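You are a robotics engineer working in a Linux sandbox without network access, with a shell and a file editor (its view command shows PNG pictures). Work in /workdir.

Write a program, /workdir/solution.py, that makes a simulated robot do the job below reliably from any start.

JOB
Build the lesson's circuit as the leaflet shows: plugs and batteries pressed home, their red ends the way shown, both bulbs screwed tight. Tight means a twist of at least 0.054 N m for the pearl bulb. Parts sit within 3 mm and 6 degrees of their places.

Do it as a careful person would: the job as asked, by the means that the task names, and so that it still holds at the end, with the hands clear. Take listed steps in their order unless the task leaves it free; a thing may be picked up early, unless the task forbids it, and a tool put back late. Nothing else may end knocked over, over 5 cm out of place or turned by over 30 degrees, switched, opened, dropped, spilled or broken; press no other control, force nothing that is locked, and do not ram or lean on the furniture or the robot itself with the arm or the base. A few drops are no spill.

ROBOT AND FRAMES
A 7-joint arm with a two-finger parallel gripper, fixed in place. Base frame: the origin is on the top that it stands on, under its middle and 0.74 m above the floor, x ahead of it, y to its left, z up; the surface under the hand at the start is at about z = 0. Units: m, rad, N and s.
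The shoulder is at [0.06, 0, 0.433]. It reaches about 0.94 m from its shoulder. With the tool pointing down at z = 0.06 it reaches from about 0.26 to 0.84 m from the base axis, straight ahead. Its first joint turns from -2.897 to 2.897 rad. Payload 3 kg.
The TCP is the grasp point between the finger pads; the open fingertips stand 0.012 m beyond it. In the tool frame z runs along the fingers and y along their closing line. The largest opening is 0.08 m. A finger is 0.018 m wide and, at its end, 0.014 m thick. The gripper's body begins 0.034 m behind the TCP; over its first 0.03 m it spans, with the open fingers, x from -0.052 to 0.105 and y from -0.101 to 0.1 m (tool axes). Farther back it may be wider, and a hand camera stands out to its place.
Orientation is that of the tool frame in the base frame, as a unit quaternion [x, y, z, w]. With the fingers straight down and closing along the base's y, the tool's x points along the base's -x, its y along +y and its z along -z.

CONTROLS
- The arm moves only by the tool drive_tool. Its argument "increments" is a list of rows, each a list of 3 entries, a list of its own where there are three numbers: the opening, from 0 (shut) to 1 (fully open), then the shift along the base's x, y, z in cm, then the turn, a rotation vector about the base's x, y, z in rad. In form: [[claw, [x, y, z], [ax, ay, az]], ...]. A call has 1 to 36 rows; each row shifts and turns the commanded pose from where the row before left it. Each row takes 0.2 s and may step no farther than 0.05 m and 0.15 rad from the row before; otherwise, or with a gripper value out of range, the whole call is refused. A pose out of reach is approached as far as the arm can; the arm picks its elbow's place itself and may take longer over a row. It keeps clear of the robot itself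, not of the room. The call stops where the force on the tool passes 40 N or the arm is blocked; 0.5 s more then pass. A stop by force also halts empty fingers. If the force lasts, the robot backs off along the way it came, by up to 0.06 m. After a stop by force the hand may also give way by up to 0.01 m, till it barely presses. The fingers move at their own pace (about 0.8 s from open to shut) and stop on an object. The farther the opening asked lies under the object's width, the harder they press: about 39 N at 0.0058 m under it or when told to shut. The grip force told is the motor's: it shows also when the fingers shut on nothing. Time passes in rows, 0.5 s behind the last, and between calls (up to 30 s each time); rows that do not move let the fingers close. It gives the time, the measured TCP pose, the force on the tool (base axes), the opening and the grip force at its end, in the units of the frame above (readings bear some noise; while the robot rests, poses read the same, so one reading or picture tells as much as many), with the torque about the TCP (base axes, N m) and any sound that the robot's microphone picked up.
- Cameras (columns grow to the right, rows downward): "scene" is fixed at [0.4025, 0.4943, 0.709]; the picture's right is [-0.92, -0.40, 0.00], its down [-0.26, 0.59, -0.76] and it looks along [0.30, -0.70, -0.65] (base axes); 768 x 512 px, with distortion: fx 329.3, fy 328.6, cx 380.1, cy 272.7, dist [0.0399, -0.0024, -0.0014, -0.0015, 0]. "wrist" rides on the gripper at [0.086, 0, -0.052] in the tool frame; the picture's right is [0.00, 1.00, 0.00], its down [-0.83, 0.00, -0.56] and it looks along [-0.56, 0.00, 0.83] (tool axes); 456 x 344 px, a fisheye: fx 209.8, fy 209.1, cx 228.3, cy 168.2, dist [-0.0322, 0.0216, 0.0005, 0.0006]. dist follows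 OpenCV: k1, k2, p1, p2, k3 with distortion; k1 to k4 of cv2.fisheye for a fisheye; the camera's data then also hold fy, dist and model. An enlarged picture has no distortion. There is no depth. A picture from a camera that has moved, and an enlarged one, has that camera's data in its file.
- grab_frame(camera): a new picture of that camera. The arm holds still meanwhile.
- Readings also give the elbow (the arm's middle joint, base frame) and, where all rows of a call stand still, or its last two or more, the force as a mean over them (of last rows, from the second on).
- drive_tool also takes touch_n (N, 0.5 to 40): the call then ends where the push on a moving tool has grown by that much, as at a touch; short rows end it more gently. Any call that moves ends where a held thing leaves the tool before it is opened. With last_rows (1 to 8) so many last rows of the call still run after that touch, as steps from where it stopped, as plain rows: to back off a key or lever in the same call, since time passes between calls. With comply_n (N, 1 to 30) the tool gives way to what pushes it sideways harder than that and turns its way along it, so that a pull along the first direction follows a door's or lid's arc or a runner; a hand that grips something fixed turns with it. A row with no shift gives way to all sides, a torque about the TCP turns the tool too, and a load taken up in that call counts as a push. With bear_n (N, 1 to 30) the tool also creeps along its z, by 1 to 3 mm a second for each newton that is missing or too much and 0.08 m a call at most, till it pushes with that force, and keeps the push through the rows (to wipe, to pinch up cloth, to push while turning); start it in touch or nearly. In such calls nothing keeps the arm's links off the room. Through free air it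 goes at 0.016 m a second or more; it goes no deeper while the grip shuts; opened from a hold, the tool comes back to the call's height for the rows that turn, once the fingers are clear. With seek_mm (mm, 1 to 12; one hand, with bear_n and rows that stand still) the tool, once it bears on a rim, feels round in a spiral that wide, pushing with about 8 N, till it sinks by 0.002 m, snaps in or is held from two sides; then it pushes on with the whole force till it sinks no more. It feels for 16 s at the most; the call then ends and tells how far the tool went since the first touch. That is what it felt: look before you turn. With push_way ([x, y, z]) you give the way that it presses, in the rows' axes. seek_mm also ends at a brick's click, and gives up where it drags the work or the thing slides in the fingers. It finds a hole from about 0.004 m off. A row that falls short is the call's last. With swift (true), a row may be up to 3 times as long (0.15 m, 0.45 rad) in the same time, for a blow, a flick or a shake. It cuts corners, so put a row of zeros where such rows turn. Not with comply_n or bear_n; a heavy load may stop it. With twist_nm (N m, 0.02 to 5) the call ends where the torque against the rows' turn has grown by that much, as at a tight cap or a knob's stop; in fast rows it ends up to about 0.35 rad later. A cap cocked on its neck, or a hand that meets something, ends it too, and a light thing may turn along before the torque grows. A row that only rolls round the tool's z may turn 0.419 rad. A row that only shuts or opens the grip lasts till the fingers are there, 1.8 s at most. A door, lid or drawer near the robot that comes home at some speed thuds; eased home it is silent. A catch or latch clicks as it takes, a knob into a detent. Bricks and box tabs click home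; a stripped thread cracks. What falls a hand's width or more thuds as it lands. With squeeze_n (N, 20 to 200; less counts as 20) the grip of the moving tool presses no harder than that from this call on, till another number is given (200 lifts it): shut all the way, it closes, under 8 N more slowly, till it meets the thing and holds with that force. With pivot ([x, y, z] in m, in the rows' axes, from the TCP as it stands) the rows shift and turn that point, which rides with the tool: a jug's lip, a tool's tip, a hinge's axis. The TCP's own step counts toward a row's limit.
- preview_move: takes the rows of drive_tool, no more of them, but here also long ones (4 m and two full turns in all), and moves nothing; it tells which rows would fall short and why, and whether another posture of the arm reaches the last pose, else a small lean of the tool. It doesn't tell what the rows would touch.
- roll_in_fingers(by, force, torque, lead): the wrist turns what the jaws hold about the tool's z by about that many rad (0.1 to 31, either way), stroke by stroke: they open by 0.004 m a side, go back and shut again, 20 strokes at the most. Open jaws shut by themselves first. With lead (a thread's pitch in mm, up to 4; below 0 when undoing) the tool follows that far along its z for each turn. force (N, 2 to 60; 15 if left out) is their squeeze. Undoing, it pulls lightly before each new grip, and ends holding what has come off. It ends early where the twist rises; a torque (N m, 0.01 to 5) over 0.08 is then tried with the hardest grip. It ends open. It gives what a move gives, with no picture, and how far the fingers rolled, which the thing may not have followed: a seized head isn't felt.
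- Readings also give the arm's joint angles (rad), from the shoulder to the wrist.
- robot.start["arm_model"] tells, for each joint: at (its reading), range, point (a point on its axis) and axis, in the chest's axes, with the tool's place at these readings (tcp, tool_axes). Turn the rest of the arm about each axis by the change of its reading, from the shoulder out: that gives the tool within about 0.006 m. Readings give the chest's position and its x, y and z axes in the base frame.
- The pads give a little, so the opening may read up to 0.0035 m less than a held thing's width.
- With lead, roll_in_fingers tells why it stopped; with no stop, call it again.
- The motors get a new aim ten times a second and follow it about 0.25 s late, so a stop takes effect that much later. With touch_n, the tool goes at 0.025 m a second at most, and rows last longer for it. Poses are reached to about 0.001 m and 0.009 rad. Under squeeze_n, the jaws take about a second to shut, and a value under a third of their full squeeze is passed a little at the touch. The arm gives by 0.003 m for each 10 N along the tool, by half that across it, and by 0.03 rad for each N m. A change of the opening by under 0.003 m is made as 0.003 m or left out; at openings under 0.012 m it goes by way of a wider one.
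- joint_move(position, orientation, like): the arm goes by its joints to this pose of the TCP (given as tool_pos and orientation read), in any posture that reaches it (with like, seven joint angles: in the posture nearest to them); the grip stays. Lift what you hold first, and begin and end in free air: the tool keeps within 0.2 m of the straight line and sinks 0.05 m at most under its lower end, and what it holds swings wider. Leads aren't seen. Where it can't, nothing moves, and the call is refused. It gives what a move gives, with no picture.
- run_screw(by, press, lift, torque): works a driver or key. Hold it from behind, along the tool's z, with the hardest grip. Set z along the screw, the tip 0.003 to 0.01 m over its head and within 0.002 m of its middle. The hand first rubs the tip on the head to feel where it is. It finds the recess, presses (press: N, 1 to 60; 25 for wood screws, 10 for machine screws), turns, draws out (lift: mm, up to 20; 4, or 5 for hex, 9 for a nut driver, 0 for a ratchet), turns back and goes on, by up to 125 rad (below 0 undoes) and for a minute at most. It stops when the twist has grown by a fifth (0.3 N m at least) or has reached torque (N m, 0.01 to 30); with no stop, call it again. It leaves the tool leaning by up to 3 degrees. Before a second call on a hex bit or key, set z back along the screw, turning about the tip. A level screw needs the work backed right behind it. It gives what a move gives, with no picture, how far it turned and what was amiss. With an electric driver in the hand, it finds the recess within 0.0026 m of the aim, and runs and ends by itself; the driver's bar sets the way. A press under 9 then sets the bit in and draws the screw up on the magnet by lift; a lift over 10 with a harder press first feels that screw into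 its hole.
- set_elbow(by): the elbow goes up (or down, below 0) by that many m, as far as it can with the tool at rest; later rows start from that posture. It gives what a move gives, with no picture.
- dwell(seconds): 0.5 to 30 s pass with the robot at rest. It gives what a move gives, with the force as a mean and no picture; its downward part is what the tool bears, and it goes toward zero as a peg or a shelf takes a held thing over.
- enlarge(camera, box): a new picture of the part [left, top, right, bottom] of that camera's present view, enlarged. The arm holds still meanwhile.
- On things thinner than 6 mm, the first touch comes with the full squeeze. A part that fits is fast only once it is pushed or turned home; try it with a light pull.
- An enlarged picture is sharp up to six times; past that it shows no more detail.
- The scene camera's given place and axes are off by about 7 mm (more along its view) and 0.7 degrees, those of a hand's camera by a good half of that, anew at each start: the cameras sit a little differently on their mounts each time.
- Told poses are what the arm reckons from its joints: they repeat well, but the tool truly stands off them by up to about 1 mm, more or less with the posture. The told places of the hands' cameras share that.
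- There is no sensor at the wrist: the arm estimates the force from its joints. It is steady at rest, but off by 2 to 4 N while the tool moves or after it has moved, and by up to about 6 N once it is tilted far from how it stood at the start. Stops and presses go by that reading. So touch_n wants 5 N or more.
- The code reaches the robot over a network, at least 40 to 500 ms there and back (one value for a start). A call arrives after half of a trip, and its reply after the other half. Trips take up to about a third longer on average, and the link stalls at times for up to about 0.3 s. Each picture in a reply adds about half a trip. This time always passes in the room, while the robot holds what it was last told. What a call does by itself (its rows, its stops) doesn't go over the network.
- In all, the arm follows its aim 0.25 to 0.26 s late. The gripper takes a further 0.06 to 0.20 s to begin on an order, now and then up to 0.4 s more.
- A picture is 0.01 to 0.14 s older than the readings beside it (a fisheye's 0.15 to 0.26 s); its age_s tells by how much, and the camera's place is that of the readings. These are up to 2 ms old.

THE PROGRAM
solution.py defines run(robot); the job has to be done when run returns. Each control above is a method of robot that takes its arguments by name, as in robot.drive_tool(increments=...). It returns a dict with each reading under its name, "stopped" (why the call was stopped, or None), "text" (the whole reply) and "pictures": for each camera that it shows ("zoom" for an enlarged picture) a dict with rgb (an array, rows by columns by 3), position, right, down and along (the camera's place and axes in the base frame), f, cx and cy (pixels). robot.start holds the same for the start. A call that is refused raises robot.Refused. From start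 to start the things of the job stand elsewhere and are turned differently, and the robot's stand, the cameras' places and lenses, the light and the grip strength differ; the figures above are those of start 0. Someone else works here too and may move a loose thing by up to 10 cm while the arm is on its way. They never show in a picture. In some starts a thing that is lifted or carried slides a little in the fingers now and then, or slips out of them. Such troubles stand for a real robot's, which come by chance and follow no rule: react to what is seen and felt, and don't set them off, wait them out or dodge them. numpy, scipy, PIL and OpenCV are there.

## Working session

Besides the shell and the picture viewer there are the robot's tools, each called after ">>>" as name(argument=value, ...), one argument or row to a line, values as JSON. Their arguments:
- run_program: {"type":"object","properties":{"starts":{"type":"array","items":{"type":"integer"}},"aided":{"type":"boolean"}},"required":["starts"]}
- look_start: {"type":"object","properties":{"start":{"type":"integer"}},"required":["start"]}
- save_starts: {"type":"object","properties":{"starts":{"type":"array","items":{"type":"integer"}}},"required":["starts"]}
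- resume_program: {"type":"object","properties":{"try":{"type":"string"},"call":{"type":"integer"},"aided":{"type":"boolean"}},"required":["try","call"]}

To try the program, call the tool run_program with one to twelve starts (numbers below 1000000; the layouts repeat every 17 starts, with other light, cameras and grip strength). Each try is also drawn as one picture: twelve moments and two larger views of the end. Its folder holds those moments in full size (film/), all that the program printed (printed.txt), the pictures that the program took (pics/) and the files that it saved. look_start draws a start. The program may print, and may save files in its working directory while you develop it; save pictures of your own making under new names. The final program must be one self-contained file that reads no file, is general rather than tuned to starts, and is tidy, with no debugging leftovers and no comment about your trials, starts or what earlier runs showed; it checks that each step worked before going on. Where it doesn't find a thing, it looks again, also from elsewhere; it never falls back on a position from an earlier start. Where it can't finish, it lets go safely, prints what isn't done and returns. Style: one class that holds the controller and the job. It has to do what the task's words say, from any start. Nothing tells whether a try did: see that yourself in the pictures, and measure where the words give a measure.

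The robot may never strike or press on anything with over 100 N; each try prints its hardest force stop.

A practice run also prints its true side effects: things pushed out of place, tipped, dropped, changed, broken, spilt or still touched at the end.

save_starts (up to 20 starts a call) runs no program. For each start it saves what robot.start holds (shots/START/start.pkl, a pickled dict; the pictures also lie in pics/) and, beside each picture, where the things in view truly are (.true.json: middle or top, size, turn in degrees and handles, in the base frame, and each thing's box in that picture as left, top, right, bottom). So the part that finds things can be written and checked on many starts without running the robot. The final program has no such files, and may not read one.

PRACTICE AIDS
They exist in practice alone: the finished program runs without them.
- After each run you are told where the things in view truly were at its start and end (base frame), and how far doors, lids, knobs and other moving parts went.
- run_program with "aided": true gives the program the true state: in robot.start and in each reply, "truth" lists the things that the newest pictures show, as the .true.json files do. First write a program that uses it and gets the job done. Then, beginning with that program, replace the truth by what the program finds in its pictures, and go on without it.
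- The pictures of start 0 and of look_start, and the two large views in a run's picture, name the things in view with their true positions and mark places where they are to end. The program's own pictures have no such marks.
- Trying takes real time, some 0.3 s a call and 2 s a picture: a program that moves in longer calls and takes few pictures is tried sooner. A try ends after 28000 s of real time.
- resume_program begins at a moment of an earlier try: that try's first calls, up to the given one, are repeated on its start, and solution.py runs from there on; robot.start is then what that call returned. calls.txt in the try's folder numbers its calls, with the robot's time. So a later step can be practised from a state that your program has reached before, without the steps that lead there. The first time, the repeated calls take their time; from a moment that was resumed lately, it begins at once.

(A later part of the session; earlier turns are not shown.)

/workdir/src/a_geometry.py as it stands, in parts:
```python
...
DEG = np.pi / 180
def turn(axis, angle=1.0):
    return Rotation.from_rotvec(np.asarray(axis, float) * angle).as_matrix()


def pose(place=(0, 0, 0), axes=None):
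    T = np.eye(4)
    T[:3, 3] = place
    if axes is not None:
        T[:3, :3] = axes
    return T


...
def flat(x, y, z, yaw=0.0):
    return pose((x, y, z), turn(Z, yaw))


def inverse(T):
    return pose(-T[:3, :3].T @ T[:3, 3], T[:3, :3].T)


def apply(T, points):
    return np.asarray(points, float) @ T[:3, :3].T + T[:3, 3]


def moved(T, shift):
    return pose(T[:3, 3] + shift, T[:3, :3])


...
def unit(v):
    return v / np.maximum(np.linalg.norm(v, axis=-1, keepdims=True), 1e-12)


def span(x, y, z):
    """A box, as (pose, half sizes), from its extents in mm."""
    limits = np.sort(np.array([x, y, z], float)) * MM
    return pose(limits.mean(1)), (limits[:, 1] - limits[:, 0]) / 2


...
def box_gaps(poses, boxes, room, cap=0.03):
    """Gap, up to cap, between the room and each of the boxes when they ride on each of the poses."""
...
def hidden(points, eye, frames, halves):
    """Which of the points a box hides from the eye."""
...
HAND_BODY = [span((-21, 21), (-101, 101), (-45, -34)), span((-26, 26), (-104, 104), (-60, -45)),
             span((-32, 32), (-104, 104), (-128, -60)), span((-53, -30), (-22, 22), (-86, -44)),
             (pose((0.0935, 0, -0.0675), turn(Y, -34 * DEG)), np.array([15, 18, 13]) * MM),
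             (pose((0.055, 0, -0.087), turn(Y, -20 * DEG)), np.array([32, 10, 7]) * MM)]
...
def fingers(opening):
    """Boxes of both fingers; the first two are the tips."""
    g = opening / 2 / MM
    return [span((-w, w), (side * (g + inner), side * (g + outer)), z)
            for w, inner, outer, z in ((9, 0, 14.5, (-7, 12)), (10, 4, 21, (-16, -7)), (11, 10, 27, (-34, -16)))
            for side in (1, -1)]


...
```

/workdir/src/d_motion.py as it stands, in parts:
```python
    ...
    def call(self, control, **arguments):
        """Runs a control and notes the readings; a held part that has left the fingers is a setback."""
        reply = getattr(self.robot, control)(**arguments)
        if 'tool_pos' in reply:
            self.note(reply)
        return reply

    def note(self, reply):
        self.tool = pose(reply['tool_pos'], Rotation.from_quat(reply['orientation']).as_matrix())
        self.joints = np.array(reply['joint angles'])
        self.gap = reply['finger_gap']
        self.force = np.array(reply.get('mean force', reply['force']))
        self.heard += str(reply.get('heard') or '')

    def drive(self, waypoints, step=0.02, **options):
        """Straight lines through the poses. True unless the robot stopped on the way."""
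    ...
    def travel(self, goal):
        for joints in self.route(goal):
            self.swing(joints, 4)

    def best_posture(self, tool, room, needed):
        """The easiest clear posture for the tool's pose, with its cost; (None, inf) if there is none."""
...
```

```bash
cd /workdir && mkdir -p stage && cat > stage/data_head.py <<'E'
TRAVEL_FLOOR = 0.085
DOWNWARD = np.diag([-1.0, 1.0, -1.0])
SURROUNDINGS = [span((-2000, 2000), (340, 1000), (0, 2000)), span((760, 1000), (-2000, 2000), (0, 2000)), span((560, 760), (170, 340), (0, 600))]
LEAFLET_BOXES = [(pose((0, 0.004, 0.130), turn(X, -36 * DEG)), np.array([0.21, 0.008, 0.168]))]
PANEL_BOXES = [span((-160, 160), (-120, 120), (0, 26))]

def lens_pixels(lens, points):
    """Pixels in a camera's plain picture of points given in its own frame."""
    matrix = np.array([[lens['f'], 0, lens['cx']], [0, lens.get('fy', lens['f']), lens['cy']], [0, 0, 1]])
    project = cv2.fisheye.projectPoints if lens.get('model') == 'fisheye' else cv2.projectPoints
    return project(points.reshape(-1, 1, 3), np.zeros(3), np.zeros(3), matrix, lens.get('dist', np.zeros(4)))[0].reshape(-1, 2)

def camera_pose(picture):
    axes = Rotation.from_matrix(np.column_stack([picture[k] for k in ('right', 'down', 'along')])).as_matrix()
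    return pose(picture['position'], axes)

class CircuitBuilder:
    def __init__(self, robot):
        self.robot = robot
        self.random = np.random.default_rng(1)
        self.heard = ''
        self.note(robot.start)
        self.aim, self.claw = self.tool, 1.0
        self.lens = robot.start['pictures']['wrist']
        self.mount = inverse(self.tool) @ camera_pose(self.lens)
        self.scene_eye = robot.start['pictures']['scene']['position']
        self.panel = self.leaflet = self.held = None
        self.racks, self.parts, self.clutter = [], [], []
        self.log = []

E
cat > stage/data_tail.py <<'E'
    def view(self, point, radius, tag='', camera='wrist'):
        lens = self.robot.start['pictures'][camera]
        eye = self.tool @ self.mount if camera == 'wrist' else camera_pose(lens)
        local = apply(inverse(eye), point)
        middle = lens_pixels(lens, local)[0]
        half = lens['f'] * np.arctan2(radius, np.linalg.norm(local)) * np.array([1 if camera == 'wrist' else 1.5, 1])
        size = np.array(lens['rgb'].shape[1::-1])
        half = np.minimum(half, size / 2)
        middle = np.clip(middle, half, size - half)
        reply = self.call('enlarge', camera=camera, box=np.r_[middle - half, middle + half].round().astype(int).tolist())
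        pic = dict(reply['pictures']['zoom'])
        pic['rgb'] = cv2.imencode('.png', pic['rgb'])[1]
        self.log.append(dict(tag=tag, pic=pic, tool=self.tool, gap=self.gap, point=np.array(point), radius=radius, truth=reply.get('truth'), camera=camera, joints=self.joints))

    def vantage(self, point, radius, distance, slants, others=(), spin=None):
        room = self.room(aloft=True)
        count = 3000
        spread = np.arctan2(radius, distance)
        lean = Rotation.from_rotvec(self.random.normal(0, 0.25, (count, 3)) * [1, 1, 0])
        axes = (lean * Rotation.from_rotvec(self.random.uniform(-np.pi, np.pi, (count, 1)) * Z)).as_matrix() @ DOWNWARD
        leeway = max(0.0, 28 * DEG - spread) * self.random.uniform(-1, 1, (count, 2))
        rays = np.einsum('nij,nj->ni', axes, unit(np.column_stack([-np.tan(18 * DEG + leeway[:, 0]), np.tan(leeway[:, 1]), np.ones(count)])))
        places = point - distance * rays - axes @ self.mount[:3, 3]
        slant = np.arccos(-rays[:, 2]) / DEG
        good = (slant >= slants[0]) & (slant <= slants[1]) & (places[:, 2] > TRAVEL_FLOOR + 0.03)
        for other in others:
            good &= rays @ other < np.cos(1.2 * slants[0] * DEG)
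        turned = Rotation.from_matrix(axes @ self.tool[:3, :3].T).magnitude()
        effort = np.linalg.norm(places - self.tool[:3, 3], axis=1) * 3 + 0.3 * turned + lean.magnitude()
        if spin is not None:
            effort = effort + 3 * (1 - axes[:, :, 0] @ spin)
        options = []
        for k in sorted(np.nonzero(good)[0], key=effort.__getitem__)[:300]:
            tool = pose(places[k], axes[k])
            if box_gaps([tool], HAND_BODY + fingers(self.gap), room).min() < 0.02 or hidden(point[None], (tool @ self.mount)[:3, 3], *self.room())[0]:
                continue
            joints, cost = self.best_posture(tool, room, 0.03)
            if joints is not None:
                options.append((cost + effort[k], joints, rays[k]))
                if len(options) == 12:
                    break
        if not options:
            raise RuntimeError('no place to look from')
        _, joints, ray = min(options, key=lambda option: option[0])
        self.travel(joints)
        self.call('dwell', seconds=0.5)
        return ray

def run(robot):
    import pickle, time
    b = CircuitBuilder(robot)
    truth = robot.start['truth']
    p = [t for t in truth if t['name'] == 'circuit panel'][0]
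    panel = flat(*p['centre'][:2], 0, p['yaw'] * DEG)
    b.view(panel[:3, 3], 0.3, 'scene', 'scene')
    b.drive([moved(b.aim, (0.42 - b.aim[2, 3]) * Z)], step=0.045)
    b.panel, b.leaflet = panel, panel @ flat(0, 0.235, 0)
    try:
        for az in (-0.3, 0.5):
            tool = flat(0, 0, 0, az) @ pose((0.44, 0, 0.42), turn(Y, 10 * DEG) @ DOWNWARD)
            b.travel(b.best_posture(tool, b.room(aloft=True), 0.02)[0])
            b.call('dwell', seconds=0.5)
            b.view(apply(flat(0, 0, 0, az), (0.38, 0, 0.026)), 0.24, 'lookout')
        middle = apply(panel, (0, 0, 0.026))
        for k, (d, sl, sp) in enumerate([(0.33, (0, 15), -90), (0.2, (20, 35), -90), (0.2, (15, 35), 0), (0.3, (15, 35), 60), (0.2, (15, 35), -180), (0.3, (15, 35), 140)]):
            b.vantage(middle, 0.17, d, sl, spin=panel[:3, :3] @ turn(Z, sp * DEG) @ X)
            b.view(middle, 0.17 if d > 0.25 else 0.13, 'panel')
        for x in (-0.1, 0.1):
            tool = panel @ pose((x, 0.05, 0.27), turn(X, 10 * DEG) @ turn(Z, 90 * DEG) @ DOWNWARD)
            q = b.best_posture(tool, b.room(aloft=True), 0.02)[0]
            if q is not None:
                b.travel(q); b.call('dwell', seconds=0.5)
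                b.view(apply(panel, (0, 0.17, 0.03)), 0.2, 'leaflet')
        b.view(apply(panel, (0, 0.2, 0.05)), 0.1, 'leaflet')
        for side in (-1, 1):
            rays = []
            for n in range(2):
                c = apply(panel, (side * 0.34, 0, 0.02))
                rays.append(b.vantage(c, 0.2, 0.42, (0, 25) if n == 0 else (18, 35), rays))
                b.view(c, 0.22, 'zone')
                if n == 0:
                    for dx, dy in itertools.product((-0.09, 0.09), (-0.11, 0.11)):
                        b.view(apply(panel, (side * 0.35 + dx, dy, 0.02)), 0.135, 'tile')
        things = [t for t in truth if not t['name'].startswith('circuit')]
        things.sort(key=lambda t: apply(inverse(panel), t['centre'])[0])
        for t in things:
            rays = []
            for n in range(2):
                c = np.array(t['centre']) + b.random.normal(0, 0.004, 3)
                rays.append(b.vantage(c, 0.05, 0.22, (22, 40), rays))
                b.view(c, 0.055, 'part')
                b.log[-1]['thing'] = t
    except RuntimeError as e:
        print('ERR', e)
    pickle.dump(dict(log=b.log, truth=truth, panel=panel), open('log.pkl', 'wb'))
    print('done', len(b.log), 'cpu', time.process_time())
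E
cat src/a_geometry.py stage/data_head.py src/d_motion.py stage/data_tail.py > solution.py && python3 -c "import solution"
```

```text
(no output)
```

>>> run_program(
  starts=[0,9],
  aided=true,
)

```text
start 0: the program ran to its end; ended at 182 s after 158 calls; force stops 0; side effects: none; picture: runs/013_start0/film.png
truly, at the start (base frame, m): circuit panel middle [0.369, -0.079, 0.021], turned -136.0 degrees; push switch plug middle [0.561, 0.066, 0.029], turned -135.0 degrees; fuse plug middle [0.581, 0.177, 0.025], turned -135.0 degrees; link plug middle [0.472, 0.156, 0.025], turned -135.0 degrees; white lamp plug middle [0.216, -0.279, 0.03], turned -135.0 degrees; yellow lamp plug middle [0.127, -0.189, 0.03], turned -135.0 degrees; resistor plug middle [0.674, 0.21, 0.011], turned -176.0 degrees; diode plug middle [0.516, 0.112, 0.03], turned -135.0 degrees; link plug middle [0.608, 0.283, 0.011], turned -141.0 degrees; resistor plug middle [0.752, 0.145, 0.011], turned -66.0 degrees; buzzer plug middle [0.171, -0.233, 0.028], turned -135.0 degrees; link plug middle [0.671, 0.087, 0.025], turned -135.0 degrees; pearl bulb middle [0.006, -0.298, 0.007], turned -22.0 degrees; pearl bulb middle [0.067, -0.368, 0.007], turned -140.0 degrees; battery middle [0.151, -0.344, 0.029], turned -135.0 degrees; battery middle [0.228, -0.356, 0.029], turned -135.0 degrees
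truly, at the end (base frame, m): circuit panel middle [0.369, -0.079, 0.021], turned -136.0 degrees; push switch plug middle [0.561, 0.066, 0.029], turned -135.0 degrees; fuse plug middle [0.581, 0.177, 0.025], turned -135.0 degrees; link plug middle [0.472, 0.156, 0.025], turned -135.0 degrees; white lamp plug middle [0.216, -0.279, 0.03], turned -135.0 degrees; yellow lamp plug middle [0.127, -0.189, 0.03], turned -135.0 degrees; resistor plug middle [0.674, 0.21, 0.011], turned -176.0 degrees; diode plug middle [0.516, 0.112, 0.03], turned -135.0 degrees; link plug middle [0.608, 0.283, 0.011], turned -141.0 degrees; resistor plug middle [0.752, 0.145, 0.011], turned -66.0 degrees; buzzer plug middle [0.171, -0.233, 0.028], turned -135.0 degrees; link plug middle [0.671, 0.087, 0.025], turned -135.0 degrees; pearl bulb middle [0.006, -0.298, 0.007], turned -22.0 degrees; pearl bulb middle [0.067, -0.368, 0.007], turned -140.0 degrees; battery middle [0.151, -0.344, 0.029], turned -135.0 degrees; battery middle [0.228, -0.356, 0.029], turned -135.0 degrees
done 54 cpu 2.839068838

start 9: the program ran to its end; ended at 233 s after 157 calls; force stops 0; side effects: none; picture: runs/013_start9/film.png
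truly, at the start (base frame, m): circuit panel middle [0.294, 0.257, 0.021], turned -88.0 degrees; push switch plug middle [0.3, 0.494, 0.029], turned -90.0 degrees; fuse plug middle [0.332, 0.695, 0.011], turned 1.0 degrees; link plug middle [0.173, 0.494, 0.025], turned -90.0 degrees; white lamp plug middle [0.3, 0.006, 0.03], turned -90.0 degrees; yellow lamp plug middle [0.173, 0.006, 0.03], turned -90.0 degrees; resistor plug middle [0.247, 0.682, 0.011], turned -136.0 degrees; diode plug middle [0.236, 0.494, 0.03], turned -90.0 degrees; link plug middle [0.169, 0.694, 0.018], turned -1.0 degrees; resistor plug middle [0.363, 0.494, 0.025], turned -90.0 degrees; buzzer plug middle [0.149, -0.186, 0.011], turned -91.0 degrees; link plug middle [0.462, 0.589, 0.011], turned 130.0 degrees; pearl bulb middle [0.391, -0.167, 0.007], turned -92.0 degrees; pearl bulb middle [0.274, -0.162, 0.007], turned -79.0 degrees; battery middle [0.3, -0.086, 0.029], turned -90.0 degrees; battery middle [0.363, -0.04, 0.029], turned -90.0 degrees
truly, at the end (base frame, m): circuit panel middle [0.294, 0.257, 0.021], turned -88.0 degrees; push switch plug middle [0.3, 0.494, 0.029], turned -90.0 degrees; fuse plug middle [0.332, 0.695, 0.011], turned 1.0 degrees; link plug middle [0.173, 0.494, 0.025], turned -90.0 degrees; white lamp plug middle [0.3, 0.006, 0.03], turned -90.0 degrees; yellow lamp plug middle [0.173, 0.006, 0.03], turned -90.0 degrees; resistor plug middle [0.247, 0.682, 0.011], turned -136.0 degrees; diode plug middle [0.236, 0.494, 0.03], turned -90.0 degrees; link plug middle [0.169, 0.694, 0.018], turned -1.0 degrees; resistor plug middle [0.363, 0.494, 0.025], turned -90.0 degrees; buzzer plug middle [0.149, -0.186, 0.011], turned -91.0 degrees; link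 plug middle [0.462, 0.589, 0.011], turned 130.0 degrees; pearl bulb middle [0.391, -0.167, 0.007], turned -92.0 degrees; pearl bulb middle [0.274, -0.162, 0.007], turned -79.0 degrees; battery middle [0.3, -0.086, 0.029], turned -90.0 degrees; battery middle [0.363, -0.04, 0.029], turned -90.0 degrees
done 54 cpu 3.25679724
```

```bash
cd /workdir && cat > dev/data.py <<'E'
import pickle,glob,cv2,numpy as np
from PIL import Image
def load(s,run=None):
    f=sorted(glob.glob(f'/workdir/runs/{run or "01[3-5]"}_start{s}/log.pkl'))[-1]
    d=pickle.load(open(f,'rb'))
    for l in d['log']: l['pic']['rgb']=cv2.imdecode(l['pic']['rgb'],1)
    return d
def sheet(ims,out,cols,w=None):
    ims=[np.asarray(i).astype(np.uint8) for i in ims]
    if w: ims=[cv2.resize(i,(w,int(w*i.shape[0]/i.shape[1])),interpolation=cv2.INTER_AREA) for i in ims]
    W=max(i.shape[1] for i in ims);H=max(i.shape[0] for i in ims)
    o=np.zeros((H*((len(ims)+cols-1)//cols),W*cols,3),np.uint8)
    for k,i in enumerate(ims): o[H*(k//cols):H*(k//cols)+i.shape[0],W*(k%cols):W*(k%cols)+i.shape[1]]=i if i.ndim==3 else i[...,None]
    Image.fromarray(o).save('/workdir/pics/'+out)
E
cd dev && python3 - <<E
from data import *
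d=load(0)
sheet([l['pic']['rgb'] for l in d['log'][:24]],'a.png',6,320)
sheet([l['pic']['rgb'] for l in d['log'][24:]],'b.png',8,228)
E
head -40 ../runs/013_start0/calls.txt | cut -c1-150
```

```text
1 0.1 s enlarge
2 1.2 s drive_tool
3 2.7 s joint_move
4 3.8 s dwell
5 3.9 s enlarge
6 6.2 s joint_move
7 7.4 s dwell
8 7.5 s enlarge
9 9.5 s joint_move
10 10.6 s dwell
11 10.8 s enlarge
12 12.4 s joint_move
13 13.6 s dwell
14 13.7 s enlarge
15 16.1 s joint_move
16 18.5 s joint_move
17 19.6 s dwell
18 19.7 s enlarge
19 21.7 s joint_move
20 22.8 s dwell
21 22.9 s enlarge
22 25.1 s joint_move
23 27.1 s joint_move
24 29.1 s joint_move
25 31.1 s joint_move
26 32.3 s dwell
27 32.4 s enlarge
28 35.0 s joint_move
29 37.5 s joint_move
30 40.0 s joint_move
31 42.4 s joint_move
32 43.6 s dwell
33 43.7 s enlarge
34 46.0 s joint_move
35 48.3 s joint_move
36 50.5 s joint_move
37 52.8 s joint_move
38 53.9 s dwell
39 54.0 s enlarge
40 56.3 s joint_move
```

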